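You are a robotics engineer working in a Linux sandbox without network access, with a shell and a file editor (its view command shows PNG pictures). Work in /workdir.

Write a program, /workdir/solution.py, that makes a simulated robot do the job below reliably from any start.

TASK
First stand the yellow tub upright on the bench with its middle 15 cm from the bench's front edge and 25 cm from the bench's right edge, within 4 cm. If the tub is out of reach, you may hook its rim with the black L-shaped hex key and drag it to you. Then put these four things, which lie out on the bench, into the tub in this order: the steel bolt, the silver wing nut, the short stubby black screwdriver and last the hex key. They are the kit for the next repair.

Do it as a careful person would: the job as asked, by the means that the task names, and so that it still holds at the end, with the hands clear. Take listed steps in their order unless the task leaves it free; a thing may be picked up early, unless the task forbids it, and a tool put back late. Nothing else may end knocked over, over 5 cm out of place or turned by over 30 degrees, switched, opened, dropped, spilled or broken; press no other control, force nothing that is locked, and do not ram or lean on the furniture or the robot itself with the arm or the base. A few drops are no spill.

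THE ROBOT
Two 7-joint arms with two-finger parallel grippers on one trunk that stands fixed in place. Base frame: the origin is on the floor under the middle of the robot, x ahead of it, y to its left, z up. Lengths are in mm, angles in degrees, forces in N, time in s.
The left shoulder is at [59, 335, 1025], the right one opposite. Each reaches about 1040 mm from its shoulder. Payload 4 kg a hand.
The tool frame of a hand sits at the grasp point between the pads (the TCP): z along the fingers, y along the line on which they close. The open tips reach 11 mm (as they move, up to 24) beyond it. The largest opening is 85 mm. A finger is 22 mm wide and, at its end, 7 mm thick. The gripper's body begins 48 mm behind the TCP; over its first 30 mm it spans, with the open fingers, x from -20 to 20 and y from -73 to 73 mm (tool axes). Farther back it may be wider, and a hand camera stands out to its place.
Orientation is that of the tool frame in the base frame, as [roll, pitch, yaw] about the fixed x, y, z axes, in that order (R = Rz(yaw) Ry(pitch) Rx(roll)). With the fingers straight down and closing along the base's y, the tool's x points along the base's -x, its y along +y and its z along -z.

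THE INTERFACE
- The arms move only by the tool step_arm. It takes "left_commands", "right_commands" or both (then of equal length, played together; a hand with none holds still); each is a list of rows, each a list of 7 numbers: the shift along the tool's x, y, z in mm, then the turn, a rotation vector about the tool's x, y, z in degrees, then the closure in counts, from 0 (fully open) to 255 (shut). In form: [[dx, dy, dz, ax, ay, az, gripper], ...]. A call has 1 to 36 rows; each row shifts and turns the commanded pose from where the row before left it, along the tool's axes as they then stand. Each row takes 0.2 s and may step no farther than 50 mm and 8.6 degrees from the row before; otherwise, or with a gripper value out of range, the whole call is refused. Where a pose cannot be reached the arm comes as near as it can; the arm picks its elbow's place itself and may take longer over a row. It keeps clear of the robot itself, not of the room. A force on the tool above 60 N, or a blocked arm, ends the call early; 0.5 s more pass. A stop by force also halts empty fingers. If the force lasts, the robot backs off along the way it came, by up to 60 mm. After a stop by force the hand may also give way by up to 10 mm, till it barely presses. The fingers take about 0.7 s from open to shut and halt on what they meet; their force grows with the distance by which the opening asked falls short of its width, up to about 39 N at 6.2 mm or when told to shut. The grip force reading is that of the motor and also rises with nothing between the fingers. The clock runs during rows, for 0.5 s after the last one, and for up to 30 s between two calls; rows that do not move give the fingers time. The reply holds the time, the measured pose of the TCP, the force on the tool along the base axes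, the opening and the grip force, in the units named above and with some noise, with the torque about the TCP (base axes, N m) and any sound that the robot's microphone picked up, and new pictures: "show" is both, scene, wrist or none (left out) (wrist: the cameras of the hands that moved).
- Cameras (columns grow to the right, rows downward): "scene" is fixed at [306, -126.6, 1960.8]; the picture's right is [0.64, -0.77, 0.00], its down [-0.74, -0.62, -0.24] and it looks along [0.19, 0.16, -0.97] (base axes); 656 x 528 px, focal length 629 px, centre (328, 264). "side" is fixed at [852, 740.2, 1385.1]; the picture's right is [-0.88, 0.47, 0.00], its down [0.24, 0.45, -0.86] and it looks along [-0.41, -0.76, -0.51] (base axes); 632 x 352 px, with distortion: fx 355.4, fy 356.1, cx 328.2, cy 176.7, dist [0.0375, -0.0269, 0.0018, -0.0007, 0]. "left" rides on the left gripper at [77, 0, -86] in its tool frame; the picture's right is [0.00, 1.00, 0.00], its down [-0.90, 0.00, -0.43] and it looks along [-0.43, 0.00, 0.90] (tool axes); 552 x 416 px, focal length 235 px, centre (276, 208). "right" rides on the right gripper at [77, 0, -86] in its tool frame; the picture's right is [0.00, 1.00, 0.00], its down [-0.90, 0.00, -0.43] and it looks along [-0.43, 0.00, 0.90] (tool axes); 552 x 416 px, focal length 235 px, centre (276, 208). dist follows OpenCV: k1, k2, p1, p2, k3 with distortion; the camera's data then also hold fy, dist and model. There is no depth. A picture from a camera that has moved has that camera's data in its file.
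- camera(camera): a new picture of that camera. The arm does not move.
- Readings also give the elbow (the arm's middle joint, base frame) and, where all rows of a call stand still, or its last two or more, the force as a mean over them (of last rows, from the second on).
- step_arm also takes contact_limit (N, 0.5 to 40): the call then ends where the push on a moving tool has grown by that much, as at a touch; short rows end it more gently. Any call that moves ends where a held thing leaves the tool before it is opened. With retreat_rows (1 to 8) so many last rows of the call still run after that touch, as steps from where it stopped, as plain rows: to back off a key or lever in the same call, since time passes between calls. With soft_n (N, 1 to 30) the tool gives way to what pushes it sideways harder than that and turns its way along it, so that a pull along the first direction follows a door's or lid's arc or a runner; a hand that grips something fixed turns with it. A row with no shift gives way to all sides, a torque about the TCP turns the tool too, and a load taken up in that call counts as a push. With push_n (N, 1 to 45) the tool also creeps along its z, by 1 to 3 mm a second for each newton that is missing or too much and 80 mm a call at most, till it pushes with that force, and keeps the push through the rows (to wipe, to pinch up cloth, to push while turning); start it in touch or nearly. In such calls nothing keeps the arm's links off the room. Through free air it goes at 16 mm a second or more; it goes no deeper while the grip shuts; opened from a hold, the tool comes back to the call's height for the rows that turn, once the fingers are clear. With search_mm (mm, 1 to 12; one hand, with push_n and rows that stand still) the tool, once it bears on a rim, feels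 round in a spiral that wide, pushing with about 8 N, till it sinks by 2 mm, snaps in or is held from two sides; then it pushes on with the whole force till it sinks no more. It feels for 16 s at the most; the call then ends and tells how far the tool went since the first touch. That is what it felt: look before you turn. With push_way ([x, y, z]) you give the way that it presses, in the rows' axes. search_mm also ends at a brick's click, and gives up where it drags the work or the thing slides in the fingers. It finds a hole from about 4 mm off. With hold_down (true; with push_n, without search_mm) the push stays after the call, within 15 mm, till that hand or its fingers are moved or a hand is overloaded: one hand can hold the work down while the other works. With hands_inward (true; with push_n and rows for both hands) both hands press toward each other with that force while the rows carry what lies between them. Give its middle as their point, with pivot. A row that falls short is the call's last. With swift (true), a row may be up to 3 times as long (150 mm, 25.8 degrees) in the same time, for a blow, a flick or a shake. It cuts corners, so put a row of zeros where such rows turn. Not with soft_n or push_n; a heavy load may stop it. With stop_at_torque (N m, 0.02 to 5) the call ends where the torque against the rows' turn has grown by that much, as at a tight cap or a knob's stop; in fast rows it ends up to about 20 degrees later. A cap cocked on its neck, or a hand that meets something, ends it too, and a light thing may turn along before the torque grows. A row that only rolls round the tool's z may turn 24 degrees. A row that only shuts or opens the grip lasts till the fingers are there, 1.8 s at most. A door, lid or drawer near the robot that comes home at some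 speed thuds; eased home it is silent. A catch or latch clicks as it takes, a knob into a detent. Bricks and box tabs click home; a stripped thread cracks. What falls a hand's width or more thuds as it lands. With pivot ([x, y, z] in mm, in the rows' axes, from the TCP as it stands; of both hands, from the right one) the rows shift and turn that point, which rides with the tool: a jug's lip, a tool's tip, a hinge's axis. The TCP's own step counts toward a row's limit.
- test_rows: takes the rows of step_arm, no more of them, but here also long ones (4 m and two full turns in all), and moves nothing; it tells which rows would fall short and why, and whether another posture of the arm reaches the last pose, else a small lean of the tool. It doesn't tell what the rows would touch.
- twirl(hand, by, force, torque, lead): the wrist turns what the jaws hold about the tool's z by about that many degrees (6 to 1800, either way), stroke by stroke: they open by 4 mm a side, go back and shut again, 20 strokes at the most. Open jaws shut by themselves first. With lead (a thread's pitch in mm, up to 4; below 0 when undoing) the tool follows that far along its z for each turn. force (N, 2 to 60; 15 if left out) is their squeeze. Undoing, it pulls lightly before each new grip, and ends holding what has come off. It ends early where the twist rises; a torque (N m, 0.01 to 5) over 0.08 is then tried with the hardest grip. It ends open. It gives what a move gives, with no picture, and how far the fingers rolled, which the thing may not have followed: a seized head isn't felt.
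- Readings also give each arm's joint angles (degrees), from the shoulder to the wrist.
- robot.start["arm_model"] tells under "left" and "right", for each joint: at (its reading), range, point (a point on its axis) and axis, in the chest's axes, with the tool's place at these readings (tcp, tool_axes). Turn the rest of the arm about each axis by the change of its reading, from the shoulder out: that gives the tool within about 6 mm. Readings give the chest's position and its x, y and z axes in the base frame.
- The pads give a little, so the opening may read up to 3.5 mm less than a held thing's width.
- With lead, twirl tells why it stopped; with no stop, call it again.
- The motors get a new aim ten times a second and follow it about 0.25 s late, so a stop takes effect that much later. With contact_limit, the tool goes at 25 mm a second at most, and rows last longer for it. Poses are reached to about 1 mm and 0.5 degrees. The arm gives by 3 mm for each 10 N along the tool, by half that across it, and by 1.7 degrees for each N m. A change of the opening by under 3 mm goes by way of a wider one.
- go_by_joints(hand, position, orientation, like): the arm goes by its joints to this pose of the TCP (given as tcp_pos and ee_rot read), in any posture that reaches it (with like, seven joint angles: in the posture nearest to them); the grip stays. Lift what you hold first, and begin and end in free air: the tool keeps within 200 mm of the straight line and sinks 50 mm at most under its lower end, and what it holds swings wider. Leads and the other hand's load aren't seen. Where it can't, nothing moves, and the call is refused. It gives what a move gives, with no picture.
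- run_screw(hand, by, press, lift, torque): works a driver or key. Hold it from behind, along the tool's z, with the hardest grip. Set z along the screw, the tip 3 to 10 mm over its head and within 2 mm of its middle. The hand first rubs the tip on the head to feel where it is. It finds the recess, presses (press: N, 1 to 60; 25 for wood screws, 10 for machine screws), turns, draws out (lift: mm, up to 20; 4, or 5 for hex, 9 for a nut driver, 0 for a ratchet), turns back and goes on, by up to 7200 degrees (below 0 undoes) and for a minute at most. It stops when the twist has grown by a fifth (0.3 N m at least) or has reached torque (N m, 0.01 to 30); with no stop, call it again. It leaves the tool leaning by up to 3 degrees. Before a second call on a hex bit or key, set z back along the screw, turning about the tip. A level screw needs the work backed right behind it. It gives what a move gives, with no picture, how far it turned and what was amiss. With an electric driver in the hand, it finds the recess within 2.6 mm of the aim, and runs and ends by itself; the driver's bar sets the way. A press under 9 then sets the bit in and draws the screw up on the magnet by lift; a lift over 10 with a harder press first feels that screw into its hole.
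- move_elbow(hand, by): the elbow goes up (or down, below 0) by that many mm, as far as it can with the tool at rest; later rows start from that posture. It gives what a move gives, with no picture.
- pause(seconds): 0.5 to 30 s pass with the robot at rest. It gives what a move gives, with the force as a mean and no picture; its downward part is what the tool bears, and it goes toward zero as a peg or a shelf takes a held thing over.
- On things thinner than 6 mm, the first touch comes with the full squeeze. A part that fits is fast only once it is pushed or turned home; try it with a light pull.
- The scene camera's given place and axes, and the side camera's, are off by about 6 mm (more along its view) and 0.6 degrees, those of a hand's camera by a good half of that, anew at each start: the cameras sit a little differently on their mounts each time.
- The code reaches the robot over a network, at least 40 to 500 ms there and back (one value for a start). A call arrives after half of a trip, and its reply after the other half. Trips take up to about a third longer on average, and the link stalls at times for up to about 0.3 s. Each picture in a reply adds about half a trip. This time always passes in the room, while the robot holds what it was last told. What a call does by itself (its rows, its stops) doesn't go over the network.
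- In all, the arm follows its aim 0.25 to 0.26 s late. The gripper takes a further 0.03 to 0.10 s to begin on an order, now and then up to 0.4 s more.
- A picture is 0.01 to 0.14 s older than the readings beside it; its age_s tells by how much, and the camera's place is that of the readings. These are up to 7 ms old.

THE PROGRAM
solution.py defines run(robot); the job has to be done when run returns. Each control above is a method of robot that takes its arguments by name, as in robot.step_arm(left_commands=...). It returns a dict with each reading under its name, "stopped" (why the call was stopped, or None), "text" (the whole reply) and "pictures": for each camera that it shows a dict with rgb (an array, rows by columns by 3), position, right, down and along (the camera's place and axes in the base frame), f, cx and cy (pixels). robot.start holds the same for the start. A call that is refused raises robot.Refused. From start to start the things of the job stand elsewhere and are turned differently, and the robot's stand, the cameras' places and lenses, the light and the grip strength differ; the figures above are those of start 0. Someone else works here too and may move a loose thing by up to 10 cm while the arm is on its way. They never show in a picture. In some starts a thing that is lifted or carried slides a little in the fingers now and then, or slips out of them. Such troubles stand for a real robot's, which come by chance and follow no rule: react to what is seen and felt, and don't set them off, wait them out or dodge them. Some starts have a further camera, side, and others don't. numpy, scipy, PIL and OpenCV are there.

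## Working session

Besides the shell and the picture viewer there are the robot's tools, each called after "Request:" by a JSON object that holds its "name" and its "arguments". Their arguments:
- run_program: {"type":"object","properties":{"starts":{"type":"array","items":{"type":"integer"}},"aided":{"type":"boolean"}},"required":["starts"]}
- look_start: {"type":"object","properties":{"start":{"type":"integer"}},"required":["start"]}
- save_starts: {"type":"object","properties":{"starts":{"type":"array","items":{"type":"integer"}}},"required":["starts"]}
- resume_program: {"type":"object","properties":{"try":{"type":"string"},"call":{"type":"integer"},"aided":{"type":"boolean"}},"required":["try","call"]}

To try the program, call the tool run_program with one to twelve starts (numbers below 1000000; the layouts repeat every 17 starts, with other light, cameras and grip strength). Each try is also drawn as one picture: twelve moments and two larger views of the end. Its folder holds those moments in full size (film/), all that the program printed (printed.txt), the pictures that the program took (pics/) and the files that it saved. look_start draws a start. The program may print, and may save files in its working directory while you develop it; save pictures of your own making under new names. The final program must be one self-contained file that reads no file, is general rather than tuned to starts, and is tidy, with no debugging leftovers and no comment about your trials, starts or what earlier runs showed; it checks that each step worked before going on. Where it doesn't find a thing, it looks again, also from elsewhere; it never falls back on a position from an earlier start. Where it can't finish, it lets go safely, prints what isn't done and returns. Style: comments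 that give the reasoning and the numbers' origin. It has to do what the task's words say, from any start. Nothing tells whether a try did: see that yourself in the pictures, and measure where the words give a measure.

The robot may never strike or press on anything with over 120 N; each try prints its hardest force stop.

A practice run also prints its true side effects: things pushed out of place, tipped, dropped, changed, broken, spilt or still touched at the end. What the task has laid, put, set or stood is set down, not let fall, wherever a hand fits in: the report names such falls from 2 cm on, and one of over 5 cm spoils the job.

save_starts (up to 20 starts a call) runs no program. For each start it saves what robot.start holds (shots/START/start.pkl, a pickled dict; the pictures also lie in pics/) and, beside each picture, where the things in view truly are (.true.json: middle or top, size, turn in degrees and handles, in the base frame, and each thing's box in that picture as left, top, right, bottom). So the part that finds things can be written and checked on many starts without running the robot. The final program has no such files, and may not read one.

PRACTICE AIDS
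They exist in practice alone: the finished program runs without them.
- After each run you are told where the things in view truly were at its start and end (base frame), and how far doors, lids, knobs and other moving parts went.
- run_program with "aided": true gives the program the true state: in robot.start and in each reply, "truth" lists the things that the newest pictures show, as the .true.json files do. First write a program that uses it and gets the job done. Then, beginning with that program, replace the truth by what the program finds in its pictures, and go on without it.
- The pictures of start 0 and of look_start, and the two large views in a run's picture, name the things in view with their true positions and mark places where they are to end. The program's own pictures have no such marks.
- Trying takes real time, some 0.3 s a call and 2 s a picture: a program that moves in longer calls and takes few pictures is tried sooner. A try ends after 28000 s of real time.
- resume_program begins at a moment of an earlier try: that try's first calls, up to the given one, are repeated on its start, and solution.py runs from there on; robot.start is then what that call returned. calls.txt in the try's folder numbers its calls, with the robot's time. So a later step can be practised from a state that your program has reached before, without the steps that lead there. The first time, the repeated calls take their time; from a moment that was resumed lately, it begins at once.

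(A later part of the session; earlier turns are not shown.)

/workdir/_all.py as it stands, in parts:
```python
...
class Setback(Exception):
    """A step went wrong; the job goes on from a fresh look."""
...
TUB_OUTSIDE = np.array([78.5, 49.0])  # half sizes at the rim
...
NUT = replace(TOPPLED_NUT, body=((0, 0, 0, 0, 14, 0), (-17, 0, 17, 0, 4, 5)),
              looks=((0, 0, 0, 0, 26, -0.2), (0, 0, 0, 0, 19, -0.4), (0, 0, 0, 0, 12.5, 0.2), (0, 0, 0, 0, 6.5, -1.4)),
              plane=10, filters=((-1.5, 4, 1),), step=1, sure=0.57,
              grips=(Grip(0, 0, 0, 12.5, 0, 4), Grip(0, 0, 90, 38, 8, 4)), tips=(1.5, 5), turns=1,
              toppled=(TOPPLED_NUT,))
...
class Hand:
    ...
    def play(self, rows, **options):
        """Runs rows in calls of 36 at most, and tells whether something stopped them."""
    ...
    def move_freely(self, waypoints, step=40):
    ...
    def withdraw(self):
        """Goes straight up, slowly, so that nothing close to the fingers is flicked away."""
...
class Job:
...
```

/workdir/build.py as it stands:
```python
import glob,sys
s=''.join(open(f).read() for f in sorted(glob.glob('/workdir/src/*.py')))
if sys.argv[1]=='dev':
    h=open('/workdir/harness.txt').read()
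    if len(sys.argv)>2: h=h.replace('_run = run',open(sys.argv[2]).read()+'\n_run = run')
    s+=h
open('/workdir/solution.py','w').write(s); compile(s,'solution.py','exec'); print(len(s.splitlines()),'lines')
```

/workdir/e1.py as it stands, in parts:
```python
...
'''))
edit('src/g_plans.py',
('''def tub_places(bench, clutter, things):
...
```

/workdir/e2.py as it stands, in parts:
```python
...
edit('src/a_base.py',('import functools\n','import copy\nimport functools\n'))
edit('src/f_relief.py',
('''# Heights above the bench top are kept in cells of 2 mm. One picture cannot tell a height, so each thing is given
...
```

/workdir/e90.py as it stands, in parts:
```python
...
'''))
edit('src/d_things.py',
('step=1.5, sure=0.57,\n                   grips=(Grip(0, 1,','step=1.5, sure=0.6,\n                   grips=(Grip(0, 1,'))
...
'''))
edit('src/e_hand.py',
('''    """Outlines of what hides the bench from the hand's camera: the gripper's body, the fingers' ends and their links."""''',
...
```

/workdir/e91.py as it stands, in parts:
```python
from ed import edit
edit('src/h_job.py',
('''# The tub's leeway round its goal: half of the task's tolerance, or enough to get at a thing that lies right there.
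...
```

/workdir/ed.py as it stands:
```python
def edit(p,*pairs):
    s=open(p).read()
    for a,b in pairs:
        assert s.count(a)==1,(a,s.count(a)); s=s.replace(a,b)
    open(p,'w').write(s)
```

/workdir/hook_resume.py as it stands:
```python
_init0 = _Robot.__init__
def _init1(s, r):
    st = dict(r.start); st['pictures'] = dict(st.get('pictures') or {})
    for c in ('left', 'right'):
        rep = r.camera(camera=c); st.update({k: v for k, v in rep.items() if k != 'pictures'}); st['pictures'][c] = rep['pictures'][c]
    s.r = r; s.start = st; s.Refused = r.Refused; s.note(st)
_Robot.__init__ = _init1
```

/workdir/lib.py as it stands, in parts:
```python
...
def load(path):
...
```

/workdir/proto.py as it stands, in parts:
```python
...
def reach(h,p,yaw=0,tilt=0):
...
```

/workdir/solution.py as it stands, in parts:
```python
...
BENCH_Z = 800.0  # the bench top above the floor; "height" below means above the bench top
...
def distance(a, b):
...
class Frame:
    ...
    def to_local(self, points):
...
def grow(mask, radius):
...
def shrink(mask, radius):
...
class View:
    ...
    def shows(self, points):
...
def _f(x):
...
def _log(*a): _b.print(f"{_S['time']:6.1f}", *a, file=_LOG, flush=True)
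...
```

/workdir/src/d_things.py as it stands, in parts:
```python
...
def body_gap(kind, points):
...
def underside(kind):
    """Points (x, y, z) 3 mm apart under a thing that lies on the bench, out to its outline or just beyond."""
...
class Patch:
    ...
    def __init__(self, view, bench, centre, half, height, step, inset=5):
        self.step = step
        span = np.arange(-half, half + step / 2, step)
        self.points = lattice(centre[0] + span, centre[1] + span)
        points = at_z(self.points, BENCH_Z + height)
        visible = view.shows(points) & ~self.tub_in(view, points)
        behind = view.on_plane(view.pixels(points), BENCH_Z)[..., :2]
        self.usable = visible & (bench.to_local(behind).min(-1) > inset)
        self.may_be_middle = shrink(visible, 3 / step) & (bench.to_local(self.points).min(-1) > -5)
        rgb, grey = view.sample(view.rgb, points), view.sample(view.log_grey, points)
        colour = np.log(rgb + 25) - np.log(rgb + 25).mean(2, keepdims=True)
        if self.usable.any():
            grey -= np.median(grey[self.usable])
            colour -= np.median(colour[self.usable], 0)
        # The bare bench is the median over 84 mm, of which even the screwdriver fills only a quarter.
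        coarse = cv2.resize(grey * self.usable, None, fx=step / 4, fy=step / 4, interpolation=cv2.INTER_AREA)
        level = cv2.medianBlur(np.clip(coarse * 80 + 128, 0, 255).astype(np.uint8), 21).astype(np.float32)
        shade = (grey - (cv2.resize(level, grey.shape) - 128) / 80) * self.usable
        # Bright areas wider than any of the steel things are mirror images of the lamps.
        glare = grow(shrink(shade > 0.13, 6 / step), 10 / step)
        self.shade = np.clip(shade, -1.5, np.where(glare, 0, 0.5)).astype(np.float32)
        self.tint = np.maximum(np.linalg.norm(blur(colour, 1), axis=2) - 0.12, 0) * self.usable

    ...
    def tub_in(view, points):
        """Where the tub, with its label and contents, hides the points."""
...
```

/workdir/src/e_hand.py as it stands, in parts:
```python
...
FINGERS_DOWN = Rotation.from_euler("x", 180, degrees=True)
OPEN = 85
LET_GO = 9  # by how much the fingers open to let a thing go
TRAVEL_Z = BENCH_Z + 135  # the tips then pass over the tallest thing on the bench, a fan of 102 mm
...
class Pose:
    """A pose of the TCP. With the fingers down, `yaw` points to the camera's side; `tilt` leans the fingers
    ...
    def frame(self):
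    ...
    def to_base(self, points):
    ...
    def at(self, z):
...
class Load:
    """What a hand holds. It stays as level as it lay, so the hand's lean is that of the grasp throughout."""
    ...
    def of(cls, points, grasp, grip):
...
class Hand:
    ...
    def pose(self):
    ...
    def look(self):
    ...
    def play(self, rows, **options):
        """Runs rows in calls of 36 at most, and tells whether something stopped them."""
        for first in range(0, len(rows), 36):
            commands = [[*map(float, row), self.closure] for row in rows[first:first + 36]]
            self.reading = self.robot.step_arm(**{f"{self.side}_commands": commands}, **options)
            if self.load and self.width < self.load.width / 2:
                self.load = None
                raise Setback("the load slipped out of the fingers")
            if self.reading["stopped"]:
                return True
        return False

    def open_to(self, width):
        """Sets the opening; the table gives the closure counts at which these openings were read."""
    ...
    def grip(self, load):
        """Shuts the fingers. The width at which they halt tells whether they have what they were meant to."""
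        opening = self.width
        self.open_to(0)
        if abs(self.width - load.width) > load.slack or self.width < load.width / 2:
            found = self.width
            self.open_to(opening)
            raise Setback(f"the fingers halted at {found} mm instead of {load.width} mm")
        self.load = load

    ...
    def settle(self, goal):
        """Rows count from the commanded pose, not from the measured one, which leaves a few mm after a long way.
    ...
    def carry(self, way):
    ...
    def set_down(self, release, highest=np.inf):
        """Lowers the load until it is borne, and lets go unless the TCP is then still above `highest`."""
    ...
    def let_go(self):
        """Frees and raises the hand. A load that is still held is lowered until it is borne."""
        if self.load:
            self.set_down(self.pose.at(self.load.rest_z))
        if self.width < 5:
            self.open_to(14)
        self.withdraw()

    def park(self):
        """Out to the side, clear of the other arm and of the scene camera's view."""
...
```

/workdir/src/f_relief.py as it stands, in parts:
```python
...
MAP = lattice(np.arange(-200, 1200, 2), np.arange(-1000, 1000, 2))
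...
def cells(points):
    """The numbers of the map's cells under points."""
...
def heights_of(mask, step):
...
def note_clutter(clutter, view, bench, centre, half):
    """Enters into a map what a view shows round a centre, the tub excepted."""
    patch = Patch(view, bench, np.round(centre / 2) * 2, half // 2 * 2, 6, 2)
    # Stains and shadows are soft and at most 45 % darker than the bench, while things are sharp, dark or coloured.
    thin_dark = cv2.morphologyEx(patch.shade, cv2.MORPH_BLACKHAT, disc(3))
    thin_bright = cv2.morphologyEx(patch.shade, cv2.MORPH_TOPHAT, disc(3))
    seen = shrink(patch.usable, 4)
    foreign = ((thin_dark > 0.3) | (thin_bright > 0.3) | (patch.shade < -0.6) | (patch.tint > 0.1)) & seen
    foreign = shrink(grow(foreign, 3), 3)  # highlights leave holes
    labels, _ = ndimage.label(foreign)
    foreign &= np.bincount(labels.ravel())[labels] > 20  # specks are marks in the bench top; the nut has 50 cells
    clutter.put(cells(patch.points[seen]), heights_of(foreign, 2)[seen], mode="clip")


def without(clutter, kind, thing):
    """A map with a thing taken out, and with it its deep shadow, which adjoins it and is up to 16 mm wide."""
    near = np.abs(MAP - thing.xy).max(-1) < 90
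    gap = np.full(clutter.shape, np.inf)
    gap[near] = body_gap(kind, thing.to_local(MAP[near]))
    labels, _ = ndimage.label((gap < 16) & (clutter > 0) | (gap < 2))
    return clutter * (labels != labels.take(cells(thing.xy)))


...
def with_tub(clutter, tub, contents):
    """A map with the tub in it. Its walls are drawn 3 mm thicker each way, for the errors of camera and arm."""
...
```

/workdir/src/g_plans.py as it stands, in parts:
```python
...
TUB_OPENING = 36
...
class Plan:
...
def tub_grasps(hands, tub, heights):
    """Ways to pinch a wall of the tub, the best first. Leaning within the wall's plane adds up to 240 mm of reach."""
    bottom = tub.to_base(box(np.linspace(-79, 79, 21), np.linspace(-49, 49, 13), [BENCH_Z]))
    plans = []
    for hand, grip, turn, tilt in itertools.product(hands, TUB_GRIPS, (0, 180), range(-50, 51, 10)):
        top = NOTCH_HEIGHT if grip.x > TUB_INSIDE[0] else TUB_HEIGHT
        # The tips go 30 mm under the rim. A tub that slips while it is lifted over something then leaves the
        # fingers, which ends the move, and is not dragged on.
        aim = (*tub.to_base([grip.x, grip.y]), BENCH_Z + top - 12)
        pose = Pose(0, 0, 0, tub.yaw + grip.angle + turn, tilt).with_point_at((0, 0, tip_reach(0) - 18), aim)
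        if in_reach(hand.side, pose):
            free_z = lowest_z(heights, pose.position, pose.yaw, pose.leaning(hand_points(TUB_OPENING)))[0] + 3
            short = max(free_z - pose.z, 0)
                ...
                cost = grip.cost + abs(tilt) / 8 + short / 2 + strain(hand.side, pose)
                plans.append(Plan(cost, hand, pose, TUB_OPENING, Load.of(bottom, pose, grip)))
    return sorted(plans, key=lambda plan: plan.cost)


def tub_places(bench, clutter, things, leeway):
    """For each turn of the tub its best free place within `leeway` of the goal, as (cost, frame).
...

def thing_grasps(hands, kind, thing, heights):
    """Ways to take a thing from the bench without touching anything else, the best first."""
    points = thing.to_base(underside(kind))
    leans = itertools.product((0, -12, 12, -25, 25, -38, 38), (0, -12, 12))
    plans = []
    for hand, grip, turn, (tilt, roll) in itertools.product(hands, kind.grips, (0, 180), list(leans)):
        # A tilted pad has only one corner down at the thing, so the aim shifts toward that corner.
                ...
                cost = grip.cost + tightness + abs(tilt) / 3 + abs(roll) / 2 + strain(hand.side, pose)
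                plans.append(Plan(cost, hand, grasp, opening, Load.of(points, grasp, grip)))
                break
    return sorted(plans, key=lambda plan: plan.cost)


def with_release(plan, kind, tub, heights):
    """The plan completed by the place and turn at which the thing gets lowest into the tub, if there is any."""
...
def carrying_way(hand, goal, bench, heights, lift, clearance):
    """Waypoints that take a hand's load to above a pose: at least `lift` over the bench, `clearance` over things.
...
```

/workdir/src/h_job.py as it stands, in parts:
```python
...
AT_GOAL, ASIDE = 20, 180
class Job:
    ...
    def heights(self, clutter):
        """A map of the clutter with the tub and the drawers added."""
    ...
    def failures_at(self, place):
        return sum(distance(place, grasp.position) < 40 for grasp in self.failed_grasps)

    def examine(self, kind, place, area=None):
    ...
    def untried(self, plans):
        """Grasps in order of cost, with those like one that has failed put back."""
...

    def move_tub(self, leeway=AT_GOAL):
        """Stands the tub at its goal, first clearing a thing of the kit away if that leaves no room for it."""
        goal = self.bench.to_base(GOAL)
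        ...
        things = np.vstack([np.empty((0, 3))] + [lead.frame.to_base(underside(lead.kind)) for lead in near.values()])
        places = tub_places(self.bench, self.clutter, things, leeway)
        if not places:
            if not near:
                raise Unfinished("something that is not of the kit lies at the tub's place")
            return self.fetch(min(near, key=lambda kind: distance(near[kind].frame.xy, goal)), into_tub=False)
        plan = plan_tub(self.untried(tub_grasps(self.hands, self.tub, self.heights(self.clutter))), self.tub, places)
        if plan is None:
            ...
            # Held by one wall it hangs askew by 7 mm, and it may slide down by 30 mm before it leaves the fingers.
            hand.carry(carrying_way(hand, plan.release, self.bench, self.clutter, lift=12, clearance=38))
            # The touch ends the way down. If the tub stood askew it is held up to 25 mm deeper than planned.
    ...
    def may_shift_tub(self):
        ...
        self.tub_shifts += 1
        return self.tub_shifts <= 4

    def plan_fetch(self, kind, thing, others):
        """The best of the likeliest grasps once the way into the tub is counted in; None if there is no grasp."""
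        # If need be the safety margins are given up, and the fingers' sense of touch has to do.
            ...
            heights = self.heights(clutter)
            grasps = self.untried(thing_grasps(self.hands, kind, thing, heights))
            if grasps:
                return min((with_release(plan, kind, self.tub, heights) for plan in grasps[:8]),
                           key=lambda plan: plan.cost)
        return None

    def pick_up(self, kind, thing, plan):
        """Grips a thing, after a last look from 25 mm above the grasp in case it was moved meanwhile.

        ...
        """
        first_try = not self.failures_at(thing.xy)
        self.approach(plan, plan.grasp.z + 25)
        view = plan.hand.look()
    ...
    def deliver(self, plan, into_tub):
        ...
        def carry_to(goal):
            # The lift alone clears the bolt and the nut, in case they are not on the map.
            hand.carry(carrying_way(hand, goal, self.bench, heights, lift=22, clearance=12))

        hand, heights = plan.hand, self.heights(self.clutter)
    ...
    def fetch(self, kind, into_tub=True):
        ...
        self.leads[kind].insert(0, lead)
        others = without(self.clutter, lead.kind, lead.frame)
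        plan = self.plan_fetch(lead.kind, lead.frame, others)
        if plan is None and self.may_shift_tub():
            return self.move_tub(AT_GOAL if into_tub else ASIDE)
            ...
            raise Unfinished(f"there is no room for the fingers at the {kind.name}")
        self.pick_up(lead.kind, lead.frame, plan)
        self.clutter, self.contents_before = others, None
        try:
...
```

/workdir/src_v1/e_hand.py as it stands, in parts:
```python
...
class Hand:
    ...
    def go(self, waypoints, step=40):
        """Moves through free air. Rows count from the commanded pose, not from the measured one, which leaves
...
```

View /workdir/v/a.png

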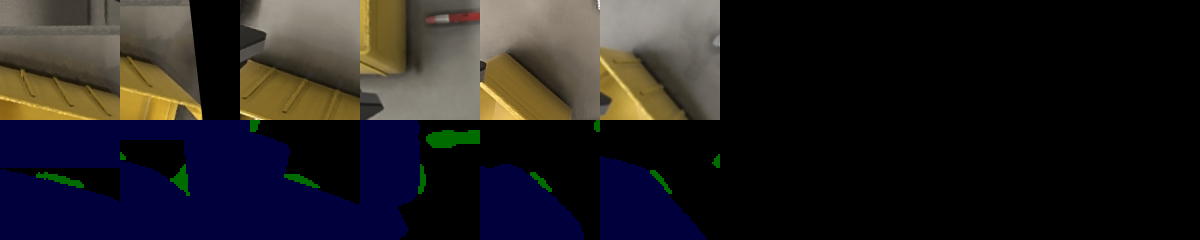

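```bash
cd /workdir && cat > e92.py <<'EOF'
from ed import edit
edit('src/e_hand.py',
('''OPEN = 85
''','''OPEN, EMPTY = 85, 1  # openings; shut on nothing the fingers read under 0.5, on the nut's thin wings more than 1
'''),
('''            if self.load and self.width < self.load.width / 2:
''','''            # What has only slid is still held, by a thinner part perhaps, and must not be let go.
            if self.load and self.width < EMPTY:
'''),
('''or self.width < load.width / 2:''','''or self.width < EMPTY:'''),
('''        if self.width < 5:
''','''        if self.width < EMPTY:
'''))
edit('src/d_things.py',
('''        visible = view.shows(points) & ~self.tub_in(view, points)
''','''        self.tub = self.tub_in(view, points)
        visible = view.shows(points) & ~self.tub
'''))
edit('src/f_relief.py',
('''    # Stains and shadows are soft and at most 45 % darker than the bench, while things are sharp, dark or coloured.
''','''    # Stains and shadows are soft and at most 45 % darker than the bench, while things are sharp, dark or coloured.
    # Only the tub's shadow is deeper, for 18 mm from its walls.
'''),
('''    seen = shrink(patch.usable, 4)
''','''    seen = shrink(patch.usable, 4) & ~grow(patch.tub, 9)
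'''),
('''def without(clutter, kind, thing):
    """A map with a thing taken out, and with it its deep shadow, which adjoins it and is up to 16 mm wide."""
    near = np.abs(MAP - thing.xy).max(-1) < 90
    gap = np.full(clutter.shape, np.inf)
    gap[near] = body_gap(kind, thing.to_local(MAP[near]))
    labels, _ = ndimage.label((gap < 16) & (clutter > 0) | (gap < 2))
    return clutter * (labels != labels.take(cells(thing.xy)))
''','''def gaps_to(lead):
    """How far each cell of the map is from a thing, as far as that matters."""
    near = np.abs(MAP - lead.frame.xy).max(-1) < 90
    gaps = np.full(near.shape, np.inf)
    gaps[near] = body_gap(lead.kind, lead.frame.to_local(MAP[near]))
    return gaps


def with_thing(clutter, lead):
    """A map with a thing drawn in whole, since the tub may have hidden part of it."""
    return np.maximum(clutter, heights_of(gaps_to(lead) < 1, 2))


def without(clutter, lead):
    """A map with a thing taken out, and with it its deep shadow, which adjoins it and is up to 16 mm wide."""
    gaps = gaps_to(lead)
    labels, _ = ndimage.label((gaps < 16) & (clutter > 0) | (gaps < 2))
    return clutter * (labels != labels.take(cells(lead.frame.xy)))
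'''))
edit('src/g_plans.py',
('''    """Ways to pinch a wall of the tub, the best first. Leaning within the wall's plane adds up to 240 mm of reach."""
''','''    """Ways to pinch a wall of the tub. Leaning within the wall's plane adds up to 240 mm of reach."""
'''),
('''np.linspace(-49, 49, 13), [BENCH_Z]))
    plans = []
''','''np.linspace(-49, 49, 13), [BENCH_Z]))
'''),
('''                plans.append(Plan(cost, hand, pose, TUB_OPENING, Load.of(bottom, pose, grip)))
    return sorted(plans, key=lambda plan: plan.cost)
''','''                yield Plan(cost, hand, pose, TUB_OPENING, Load.of(bottom, pose, grip))
'''),
('''def thing_grasps(hands, kind, thing, heights):
    """Ways to take a thing from the bench without touching anything else, the best first."""
    points = thing.to_base(underside(kind))
    leans = itertools.product((0, -12, 12, -25, 25, -38, 38), (0, -12, 12))
    plans = []
''','''def thing_grasps(hands, lead, heights):
    """Ways to take a thing from the bench without touching anything else."""
    kind, thing = lead.kind, lead.frame
    points = thing.to_base(underside(kind))
    leans = itertools.product((0, -12, 12, -25, 25, -38, 38), (0, -12, 12))
'''),
('''                plans.append(Plan(cost, hand, grasp, opening, Load.of(points, grasp, grip)))
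                break
    return sorted(plans, key=lambda plan: plan.cost)
''','''                yield Plan(cost, hand, grasp, opening, Load.of(points, grasp, grip))
                break
'''))
edit('src/h_job.py',
('''        return sum(distance(place, grasp.position) < 40 for grasp in self.failed_grasps)
''','''        return sum(distance(place, grasp.position) < 65 for grasp in self.failed_grasps)  # the key's short leg is at 60
'''),
('''    def move_tub(self, leeway=AT_GOAL):
''','''    def sparing(self, lead, places):
        """Those of the tub's places at which it does not take away the last way to grasp a thing."""
        others = without(self.clutter, lead)
        if not any(thing_grasps(self.hands, lead, others)):
            return places
        return [(cost, place) for cost, place in places
                if any(thing_grasps(self.hands, lead, with_tub(others, place, self.contents)))]

    def move_tub(self, leeway=AT_GOAL):
'''),
('''        places = tub_places(self.bench, self.clutter, things, leeway)
        if not places:
''','''        clutter = functools.reduce(with_thing, near.values(), self.clutter)
        places = tub_places(self.bench, clutter, things, leeway)
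        for lead in near.values():
            places = self.sparing(lead, places)
        if not places:
'''),
('''tub_grasps(self.hands, self.tub, self.heights(self.clutter))), self.tub, places)''',
 '''tub_grasps(self.hands, self.tub, self.heights(clutter))), self.tub, places)'''),
('''self.bench, self.clutter, lift=12, clearance=38))''','''self.bench, clutter, lift=12, clearance=38))'''),
('''        return self.tub_shifts <= 4
''','''        return self.tub_shifts <= 6
'''),
('''    def plan_fetch(self, kind, thing, others):
''','''    def plan_fetch(self, lead, others):
'''),
('''            grasps = self.untried(thing_grasps(self.hands, kind, thing, heights))
            if grasps:
                return min((with_release(plan, kind, self.tub, heights) for plan in grasps[:8]),
''','''            grasps = self.untried(thing_grasps(self.hands, lead, heights))
            if grasps:
                return min((with_release(plan, lead.kind, self.tub, heights) for plan in grasps[:8]),
'''),
('''    def pick_up(self, kind, thing, plan):
''','''    def pick_up(self, lead, plan):
'''),
('''        first_try = not self.failures_at(thing.xy)
''','''        kind, thing = lead.kind, lead.frame
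        first_try = not self.failures_at(thing.xy)
'''),
('''            # The lift alone clears the bolt and the nut, in case they are not on the map.
            hand.carry(carrying_way(hand, goal, self.bench, heights, lift=22, clearance=12))
''','''            # The lift alone clears the bolt and the nut, in case they are not on the map. The clearance is the
            # height of the nut, which can slide down that far and still be held.
            hand.carry(carrying_way(hand, goal, self.bench, heights, lift=22, clearance=18))
'''),
('''        others = without(self.clutter, lead.kind, lead.frame)
        plan = self.plan_fetch(lead.kind, lead.frame, others)
''','''        others = without(self.clutter, lead)
        plan = self.plan_fetch(lead, others)
'''),
('''        self.pick_up(lead.kind, lead.frame, plan)
''','''        self.pick_up(lead, plan)
'''))
EOF
python3 e92.py && python3 build.py final && awk 'length>120{print FILENAME": "FNR": "length}' solution.py; grep -l "plan_fetch\|without(\|thing_grasps\|pick_up" hook_* harness.txt; grep -h "halted at" runs/*/log.txt | cut -c8-100 | sort | uniq -c; cat hook_d.py hook_e.py | head -90
```

```text
1515 lines
hook_drop.py
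harness.txt
      1 ## Looking again, because the fingers halted at 0.0 mm instead of 3 mm.
      3 ## Looking again, because the fingers halted at 0.0 mm instead of 6 mm.
      1 ## Looking again, because the fingers halted at 0.1 mm instead of 10 mm.
      3 ## Looking again, because the fingers halted at 0.1 mm instead of 6 mm.
      1 ## Looking again, because the fingers halted at 0.4 mm instead of 6 mm.
      1 ## Looking again, because the fingers halted at 1.3 mm instead of 13 mm.
      1 ## Looking again, because the fingers halted at 1.6 mm instead of 13 mm.
      1 ## Looking again, because the fingers halted at 1.7 mm instead of 13 mm.
      1 ## Looking again, because the fingers halted at 1.8 mm instead of 13 mm.
      1 ## Looking again, because the fingers halted at 13.4 mm instead of 37 mm.
      1 ## Looking again, because the fingers halted at 13.6 mm instead of 37 mm.
      1 ## Looking again, because the fingers halted at 16.8 mm instead of 37 mm.
      1 ## Looking again, because the fingers halted at 16.9 mm instead of 37 mm.
      1 ## Looking again, because the fingers halted at 2.0 mm instead of 13 mm.
      1 ## Looking again, because the fingers halted at 2.1 mm instead of 13 mm.
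      1 ## Looking again, because the fingers halted at 2.2 mm instead of 37 mm.
      2 ## Looking again, because the fingers halted at 2.3 mm instead of 13 mm.
      2 ## Looking again, because the fingers halted at 2.4 mm instead of 13 mm.
      1 ## Looking again, because the fingers halted at 2.5 mm instead of 13 mm.
      1 ## Looking again, because the fingers halted at 2.7 mm instead of 13 mm.
      1 ## Looking again, because the fingers halted at 2.9 mm instead of 13 mm.
      3 ## Looking again, because the fingers halted at 3.0 mm instead of 13 mm.
      1 ## Looking again, because the fingers halted at 3.1 mm instead of 37 mm.
      1 ## Looking again, because the fingers halted at 3.3 mm instead of 37 mm.
      1 ## Looking again, because the fingers halted at 5.6 mm instead of 3 mm
      1 ## Looking again, because the fingers halted at 6.9 mm instead of 3 mm
      1 ## Looking again, because the fingers halted at 7.3 mm instead of 3 mm
      1 ## Looking again, because the fingers halted at 7.8 mm instead of 3 mm
      1 ## Looking again, because the fingers halted at 7.9 mm instead of 3 mm
def _put_tub(J, place):
    global tub_places
    keep = tub_places; tub_places = lambda *a: [(0, place), (0, replace(place, yaw=place.yaw + 180))]
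    try:
        for _ in range(4):
            try:
                J.let_go(); J.look_into_tub()
                if distance(J.tub.xy, place.xy) < 7: return
                J.move_tub()
            except Setback as e: _log('## hook setback', e)
    finally: tub_places = keep

def run(robot):
    global tub_places
    J = Job(robot); J.survey(); goal = J.bench.to_base(GOAL)
    rng = np.random.default_rng(int(robot.start['left_tcp_pos'][0]))
    for name in ('bolt', 'bolt', 'stubby screwdriver', 'bolt'):
        J.scene(); t = np.array(_S['now'][name]['centre'][:2])
        if J.bench.to_local(t).min() < 60: continue
        opts = []
        for yaw in rng.uniform(0, 360, 12):
            off = (rng.uniform(-40, 40), rng.choice([-1, 1]) * rng.uniform(5, 35)); f = Frame(*(t + Frame(0, 0, yaw).to_base(off)), yaw)
            if J.bench.to_local(f.to_base(TUB_CORNERS))[:, :2].min() > 5: opts.append((0, f))
        keep, tn = tub_places, J.things_near; tub_places = lambda *a: opts; J.things_near = lambda p: {}
        for _ in range(3):
            try: J.let_go(); J.look_into_tub(); J.move_tub(); break
            except Setback as e: _log('## hook setback', e)
            except Unfinished as e: _log('## hook', e); break
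        tub_places, J.things_near = keep, tn
        J.scene(); _log('## HOOK on', name, 'tilt', _S['now']['parts tub']['tilt'], _S['now']['parts tub']['foot_top_z'])
        try:
            for _ in range(5):
                try:
                    J.let_go(); J.look_into_tub()
                    if distance(J.tub.xy, goal) < GOAL_SLACK and J.tub_is_level: break
                    J.move_tub()
                except Setback as e: print(f'Looking again, because {e}')
            else: return
        except Unfinished as e: print('UNFINISHED', e); return
    J.let_go(); J.park()

_orig_e = run; _carry = Hand.carry; _J = []; _N = {}
_init = Job.__init__
def _i(s, r): _init(s, r); _J.append(s); _J.append(np.random.default_rng(int(r.start['left_tcp_pos'][0] * 10)))
Job.__init__ = _i
def _c(h, way):
    J, rng = _J; kind = J.to_pack[0] if J.to_pack else None
    if h.load.width == 3 or _N.get(kind, 0) >= 3: return _carry(h, way)
    com = [(np.abs(J.tub.to_local(p.frame.to_base(h.load.points[:, :2].mean(0)))) - TUB_INSIDE - 1.5).max() for p in way]
    zone = [i for i, g in enumerate(com) if -22 < g < 18 and i > 0]
    if not zone: return _carry(h, way)
    _N[kind] = _N.get(kind, 0) + 1; i = int(rng.choice(zone))
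    h.move_freely(way[:1], step=12); h.move_freely(way[1:i + 1] or way[:1], step=25)
    w = h.width; h.load = None; h.open_to(w + 7); h.play([np.zeros(6)] * 4); h.withdraw(); J.look_at(J.tub.xy, 35, FAR)
    t = _S['now'][{'screwdriver': 'stubby screwdriver', 'hex key': 'large hex key'}.get(kind.name, kind.name)]
    _log('## DROP', kind.name, f'gap {com[i]:.0f}', '->', _f(J.tub.to_local(t['centre'][:2])), t['centre'][2], 'tilt', t['tilt'], t['foot_top_z'], 'pic', len(_DATA) - 1)
    h.travel(way[i].at(TRAVEL_Z)) if h.parked is False else None
    h.reading = dict(h.reading); h.reading[h.side + '_tcp_pos'] = list(way[i].at(TRAVEL_Z).position) if h.parked else h.reading[h.side + '_tcp_pos']
    raise Setback('forced slip')
def _c2(h, way):
    J = _J[0]; keep = J.hands; 
    try:
        J.hands = [h]; return _c(h, way)
    finally: J.hands = keep
Hand.carry = _c2
```

```bash
cd /workdir && python3 - <<'EOF'
from ed import edit
edit('src/e_hand.py',("OPEN, EMPTY = 85, 1  # openings; shut on nothing the fingers read under 0.5, on the nut's thin wings more than 1",
"OPEN, EMPTY = 85, 0.8  # openings; shut on nothing the fingers read up to 0.4, and on the nut's wings 1.3 or more"))
EOF
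grep -n " 42[0-9]\.[0-9] s" runs/029_start93/calls.txt
cat hook_resume.py > hook_s.py; cat >> hook_s.py <<'EOF'
def run(robot):
    h = Hand(robot, 'left'); h.closure = 255; _log('## width', h.width, _f(h.pose))
    h.load = Load(12.5, 4, np.zeros((1, 3)), 825.5); rel = Pose(496, -80, 829, 21)
    h.settle(rel.at(h.pose.z)); h.look(); h.set_down(rel, 825.5 + 4 + 15); h.open_to(OPEN); h.look(); h.park()
EOF
python3 build.py dev hook_s.py
```

```text
167:167 424.2 s step_arm
168:168 425.9 s step_arm
169:169 427.4 s step_arm
1628 lines
```

Request:
{"name": "resume_program", "arguments": {"try": "029_start93", "call": 167, "aided": true}}

```text
start 93: the program crashed; ended at 418 s after 2 calls; force stops 0; side effects: none; picture: runs/030_start93/film.png
truly, at the start (base frame, mm): parts tub middle [758.0, -230.0, 835.0], turned -90.0 degrees; bolt middle [646.0, -45.0, 809.0], turned 104.0 degrees; wing nut middle [551.0, 277.0, 810.0], turned 92.0 degrees; stubby screwdriver middle [415.0, -264.0, 816.0], turned 33.0 degrees; large hex key middle [529.0, 158.0, 804.0], turned -89.0 degrees
truly, at the end (base frame, mm): parts tub middle [513.0, -98.0, 835.0], turned -140.0 degrees; bolt middle [486.0, -62.0, 813.0], turned 39.0 degrees; wing nut middle [579.0, 215.0, 810.0], turned 7.0 degrees; stubby screwdriver middle [415.0, -264.0, 816.0], turned 33.0 degrees; large hex key middle [529.0, 158.0, 804.0], turned -89.0 degrees; fan plug middle [666.0, 214.0, 807.0], turned 11.0 degrees; fan lock ring middle [665.0, 225.0, 808.0], turned to 360.0 degrees (shut 0.0, open 360.0); fan lead middle [782.0, 18.0, 802.0]; pencil middle [698.0, -112.0, 804.0], turned -4.0 degrees; heater plug middle [714.0, 437.0, 832.0], turned 104.0 degrees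; heater lock ring middle [714.0, 448.0, 832.0], turned to 0.0 degrees (shut 0.0, open 360.0); fan rotor middle [914.0, 101.0, 856.0], turned to -0.0 degrees (shut 0.0, open 360.0); cooling fan middle [915.0, 100.0, 851.0], turned -140.0 degrees; supply lead middle [779.0, 441.0, 807.0]; thermostat middle [720.0, 500.0, 828.0], turned -90.0 degrees; unit button middle [915.0, 330.0, 858.0], slid to -0.0 (shut 0.0, open 2.0)
truly, parts that move: fan rotor turns from 0 (shut) to 360 (open) degrees: -0 at the start, -0 to -0 on the way, -0 at the end; fan lock ring turns from 0 (shut) to 360 (open) degrees: 360 at the start, 360 to 360 on the way, 360 at the end; bottom right small parts cabinet drawer slides from 0 (shut) to 125 (open) mm: 0 at the start, 0 to 0 on the way, 0 at the end; bottom third small parts cabinet drawer slides from 0 (shut) to 125 (open) mm: 0 at the start, 0 to 0 on the way, 0 at the end; third right small parts cabinet drawer slides from 0 (shut) to 125 (open) mm: 0 at the start, 0 to 0 on the way, 0 at the end; third third small parts cabinet drawer slides from 0 (shut) to 125 (open) mm: 0 at the start, 0 to 0 on the way, 0 at the end; heater lock ring turns from 0 (shut) to 360 (open) degrees: 0 at the start, 0 to 0 on the way, 0 at the end; unit button slides from 0 (shut) to 2 (open) mm: -0 at the start, -0 to -0 on the way, -0 at the end
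Traceback (most recent call last):
  File "solution.py", line 1625, in run
    try: _run(_Robot(robot))
         ~~~~^^^^^^^^^^^^^^^
  File "solution.py", line 1619, in run
    h.settle(rel.at(h.pose.z)); h.look(); h.set_down(rel, 825.5 + 4 + 15); h.open_to(OPEN); h.look(); h.park()
    ~~~~~~~~^^^^^^^^^^^^^^^^^^
  File "solution.py", line 788, in settle
    raise Setback(f"the {self.side} arm did not reach its pose")
<run_path>.Setback: the left arm did not reach its pose
```

```bash
cd /workdir && cat > hook_f.py <<'EOF'
_carry = Hand.carry; _grip = Hand.grip; _J = []; _N = {}
_init = Job.__init__
def _i(s, r): _init(s, r); _J.append(s); _J.append(np.random.default_rng(int(r.start['left_tcp_pos'][0] * 10)))
Job.__init__ = _i
def _g(h, load):
    if load.width == 12.5 and not _N.get('w'):
        _N['w'] = 1; up = _J[1].uniform(10, 15); h.move_freely([h.pose.at(h.pose.z + up)]); h.open_to(0); h.load = load
        _log('## WINGS', f'{up:.0f}', h.width); return
    return _grip(h, load)
Hand.grip = _g
def _c(h, way):
    J, rng = _J; kind = J.to_pack[0] if J.to_pack else None
    if h.load.width == 3 or _N.get(kind) or kind is NUT: return _carry(h, way)
    gap = [(np.abs(J.tub.to_local(p.frame.to_base(h.load.points[:, :2]))) - TUB_OUTSIDE).max(1).min() for p in way]
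    zone = [i for i, g in enumerate(gap) if -4 < g < 14 and i > 0]
    if not zone: return _carry(h, way)
    _N[kind] = 1; i = int(rng.choice(zone))
    h.move_freely(way[:1], step=12); h.move_freely(way[1:i + 1] or way[:1], step=25)
    w = h.width; h.load = None; h.open_to(w + 7); h.play([np.zeros(6)] * 4); h.withdraw()
    _log('## DROP', kind.name, f'gap {gap[i]:.0f}')
    raise Setback('forced slip')
Hand.carry = _c
_sp = Job.sparing
def _sparing(s, lead, places):
    t = _t.process_time(); r = _sp(s, lead, places); _log('## sparing', lead.kind.name, len(places), len(r), f'{_t.process_time() - t:.1f}s'); return r
Job.sparing = _sparing
EOF
python3 build.py dev hook_f.py
```

```text
1643 lines
```

Request:
{"name": "run_program", "arguments": {"starts": [91,93,88,95], "aided": true}}

```text
start 91: the program ran to its end; ended at 1030 s after 456 calls; force stops 0; side effects: none; picture: runs/031_start91/film.png
truly, at the start (base frame, mm): parts tub middle [848.0, -176.0, 835.0], turned 89.0 degrees; work bench top [800.0, 600.0, 800.0], turned -90.0 degrees; bolt middle [693.0, -77.0, 809.0], turned -58.0 degrees; wing nut middle [517.0, 276.0, 810.0], turned -108.0 degrees; stubby screwdriver middle [515.0, -149.0, 816.0], turned 80.0 degrees; large hex key middle [630.0, 249.0, 804.0], turned -164.0 degrees; fan plug middle [716.0, 314.0, 807.0], turned 11.0 degrees; fan lock ring middle [715.0, 325.0, 808.0], turned to 360.0 degrees (shut 0.0, open 360.0)
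truly, at the end (base frame, mm): parts tub middle [563.0, -23.0, 835.0], turned 79.0 degrees; work bench top [800.0, 600.0, 800.0], turned -90.0 degrees; bolt middle [623.0, -19.0, 809.0], turned -83.0 degrees; wing nut middle [596.0, -4.0, 814.0], turned 87.0 degrees; stubby screwdriver middle [546.0, -21.0, 820.0], turned -7.0 degrees; large hex key middle [557.0, -24.0, 808.0], turned 7.0 degrees
truly, parts that move: fan lock ring turns from 0 (shut) to 360 (open) degrees: 360 at the start, 360 to 360 on the way, 360 at the end; fan rotor turns from 0 (shut) to 360 (open) degrees: -0 at the start, -0 to -0 on the way, -0 at the end; sensor housing slides from 0 (shut) to 0 (open) mm: 0 at the start, 0 to 0 on the way, 0 at the end; heater lock ring turns from 0 (shut) to 360 (open) degrees: 0 at the start, 0 to 0 on the way, 0 at the end; power button slides from 0 (shut) to 1 (open) mm: -0 at the start, -0 to -0 on the way, -0 at the end; settings button slides from 0 (shut) to 1 (open) mm: -0 at the start, -0 to -0 on the way, -0 at the end; down arrow button slides from 0 (shut) to 1 (open) mm: -0 at the start, -0 to -0 on the way, -0 at the end; bottom right small parts cabinet drawer slides from 0 (shut) to 125 (open) mm: 0 at the start, 0 to 0 on the way, 0 at the end
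Looking again, because forced slip.
The bolt is in the tub.
The wing nut is in the tub.
Looking again, because forced slip.
Looking again, because the load slipped out of the fingers.
The screwdriver is in the tub.
Looking again, because forced slip.
The hex key is in the tub.
All steps are done and the tub stands at its place.

start 93: the program ran to its end; ended at 509 s after 221 calls; force stops 0; side effects: none; picture: runs/031_start93/film.png
truly, at the start (base frame, mm): parts tub middle [758.0, -230.0, 835.0], turned -90.0 degrees; bolt middle [646.0, -45.0, 809.0], turned 104.0 degrees; wing nut middle [551.0, 277.0, 810.0], turned 92.0 degrees; stubby screwdriver middle [415.0, -264.0, 816.0], turned 33.0 degrees; large hex key middle [529.0, 158.0, 804.0], turned -89.0 degrees
truly, at the end (base frame, mm): parts tub middle [518.0, -91.0, 835.0], turned -137.0 degrees; bolt middle [480.0, -52.0, 812.0], turned 45.0 degrees; wing nut middle [504.0, -68.0, 814.0], turned -147.0 degrees; stubby screwdriver middle [537.0, -107.0, 820.0], turned 79.0 degrees; large hex key middle [525.0, -101.0, 818.0], turned 150.0 degrees
truly, parts that move: fan rotor turns from 0 (shut) to 360 (open) degrees: -0 at the start, -0 to -0 on the way, -0 at the end; fan lock ring turns from 0 (shut) to 360 (open) degrees: 360 at the start, 360 to 360 on the way, 360 at the end; bottom right small parts cabinet drawer slides from 0 (shut) to 125 (open) mm: 0 at the start, 0 to 0 on the way, 0 at the end; third right small parts cabinet drawer slides from 0 (shut) to 125 (open) mm: 0 at the start, 0 to 0 on the way, 0 at the end; bottom third small parts cabinet drawer slides from 0 (shut) to 125 (open) mm: 0 at the start, 0 to 0 on the way, 0 at the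 end; third third small parts cabinet drawer slides from 0 (shut) to 125 (open) mm: 0 at the start, 0 to 0 on the way, 0 at the end; heater lock ring turns from 0 (shut) to 360 (open) degrees: 0 at the start, 0 to 0 on the way, 0 at the end; unit button slides from 0 (shut) to 2 (open) mm: -0 at the start, -0 to -0 on the way, -0 at the end
Looking again, because the load slipped out of the fingers.
The bolt is in the tub.
The wing nut is in the tub.
Looking again, because forced slip.
The screwdriver is in the tub.
Looking again, because forced slip.
Looking again, because the load slipped out of the fingers.
The hex key is in the tub.
All steps are done and the tub stands at its place.

start 88: the program ran to its end; ended at 707 s after 275 calls; force stops 0; side effects: none; picture: runs/031_start88/film.png
truly, at the start (base frame, mm): parts tub middle [775.0, -203.0, 835.0], turned -90.0 degrees; bolt middle [564.0, 97.0, 809.0], turned 107.0 degrees; wing nut middle [408.0, 294.0, 810.0], turned -143.0 degrees; stubby screwdriver middle [396.0, -235.0, 816.0], turned 86.0 degrees; large hex key middle [586.0, 232.0, 804.0], turned -134.0 degrees; fan plug middle [666.0, 264.0, 807.0], turned 11.0 degrees; fan lock ring middle [665.0, 275.0, 808.0], turned to 360.0 degrees (shut 0.0, open 360.0)
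truly, at the end (base frame, mm): parts tub middle [512.0, -51.0, 835.0], turned -92.0 degrees; bolt middle [482.0, -56.0, 813.0], turned -3.0 degrees; wing nut middle [472.0, -24.0, 814.0], turned 104.0 degrees; stubby screwdriver middle [517.0, -35.0, 820.0], turned -176.0 degrees; large hex key middle [515.0, -45.0, 818.0], turned 165.0 degrees; heater lead middle [695.0, 622.0, 805.0]
truly, parts that move: fan lock ring turns from 0 (shut) to 360 (open) degrees: 360 at the start, 360 to 360 on the way, 360 at the end; fan rotor turns from 0 (shut) to 360 (open) degrees: -0 at the start, -0 to -0 on the way, -0 at the end; heater lock ring turns from 0 (shut) to 360 (open) degrees: 0 at the start, 0 to 0 on the way, 0 at the end; sensor housing slides from 0 (shut) to 0 (open) mm: 0 at the start, 0 to 0 on the way, 0 at the end; power button slides from 0 (shut) to 1 (open) mm: -0 at the start, -0 to -0 on the way, -0 at the end; settings button slides from 0 (shut) to 1 (open) mm: -0 at the start, -0 to -0 on the way, -0 at the end; down arrow button slides from 0 (shut) to 1 (open) mm: -0 at the start, -0 to -0 on the way, -0 at the end; up arrow button slides from 0 (shut) to 1 (open) mm: -0 at the start, -0 to -0 on the way, -0 at the end
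Looking again, because forced slip.
Looking again, because the load slipped out of the fingers.
Looking again, because the load slipped out of the fingers.
The bolt is in the tub.
Looking again, because the load slipped out of the fingers.
The wing nut is in the tub.
Looking again, because forced slip.
The screwdriver is in the tub.
Looking again, because forced slip.
The hex key is in the tub.
All steps are done and the tub stands at its place.

start 95: the program ran to its end; ended at 476 s after 222 calls; force stops 0; side effects: none; picture: runs/031_start95/film.png
truly, at the start (base frame, mm): parts tub middle [784.0, -215.0, 835.0], turned 176.0 degrees; bolt middle [776.0, 287.0, 809.0], turned -173.0 degrees; wing nut middle [521.0, 271.0, 810.0], turned 137.0 degrees; stubby screwdriver middle [454.0, -240.0, 816.0], turned -103.0 degrees; large hex key middle [640.0, 135.0, 804.0], turned -138.0 degrees; fan plug middle [716.0, 264.0, 807.0], turned 11.0 degrees; fan lock ring middle [715.0, 275.0, 808.0], turned to 360.0 degrees (shut 0.0, open 360.0)
truly, at the end (base frame, mm): parts tub middle [563.0, -51.0, 835.0], turned 98.0 degrees; bolt middle [613.0, -46.0, 810.0], turned 113.0 degrees; wing nut middle [590.0, -57.0, 814.0], turned 110.0 degrees; stubby screwdriver middle [547.0, -38.0, 820.0], turned 9.0 degrees; large hex key middle [556.0, -48.0, 813.0], turned 11.0 degrees
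truly, parts that move: fan lock ring turns from 0 (shut) to 360 (open) degrees: 360 at the start, 360 to 360 on the way, 360 at the end; bottom right small parts cabinet drawer slides from 0 (shut) to 125 (open) mm: 0 at the start, 0 to 0 on the way, 0 at the end; fan rotor turns from 0 (shut) to 360 (open) degrees: -0 at the start, -0 to -0 on the way, -0 at the end; heater lock ring turns from 0 (shut) to 360 (open) degrees: 0 at the start, 0 to 0 on the way, 0 at the end; unit button slides from 0 (shut) to 2 (open) mm: -0 at the start, -0 to -0 on the way, -0 at the end; power button slides from 0 (shut) to 1 (open) mm: -0 at the start, -0 to -0 on the way, -0 at the end; settings button slides from 0 (shut) to 1 (open) mm: -0 at the start, -0 to -0 on the way, -0 at the end; down arrow button slides from 0 (shut) to 1 (open) mm: -0 at the start, -0 to -0 on the way, -0 at the end
Looking again, because forced slip.
The bolt is in the tub.
The wing nut is in the tub.
Looking again, because the screwdriver is no longer where it was.
Looking again, because forced slip.
The screwdriver is in the tub.
Looking again, because forced slip.
The hex key is in the tub.
All steps are done and the tub stands at its place.
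```

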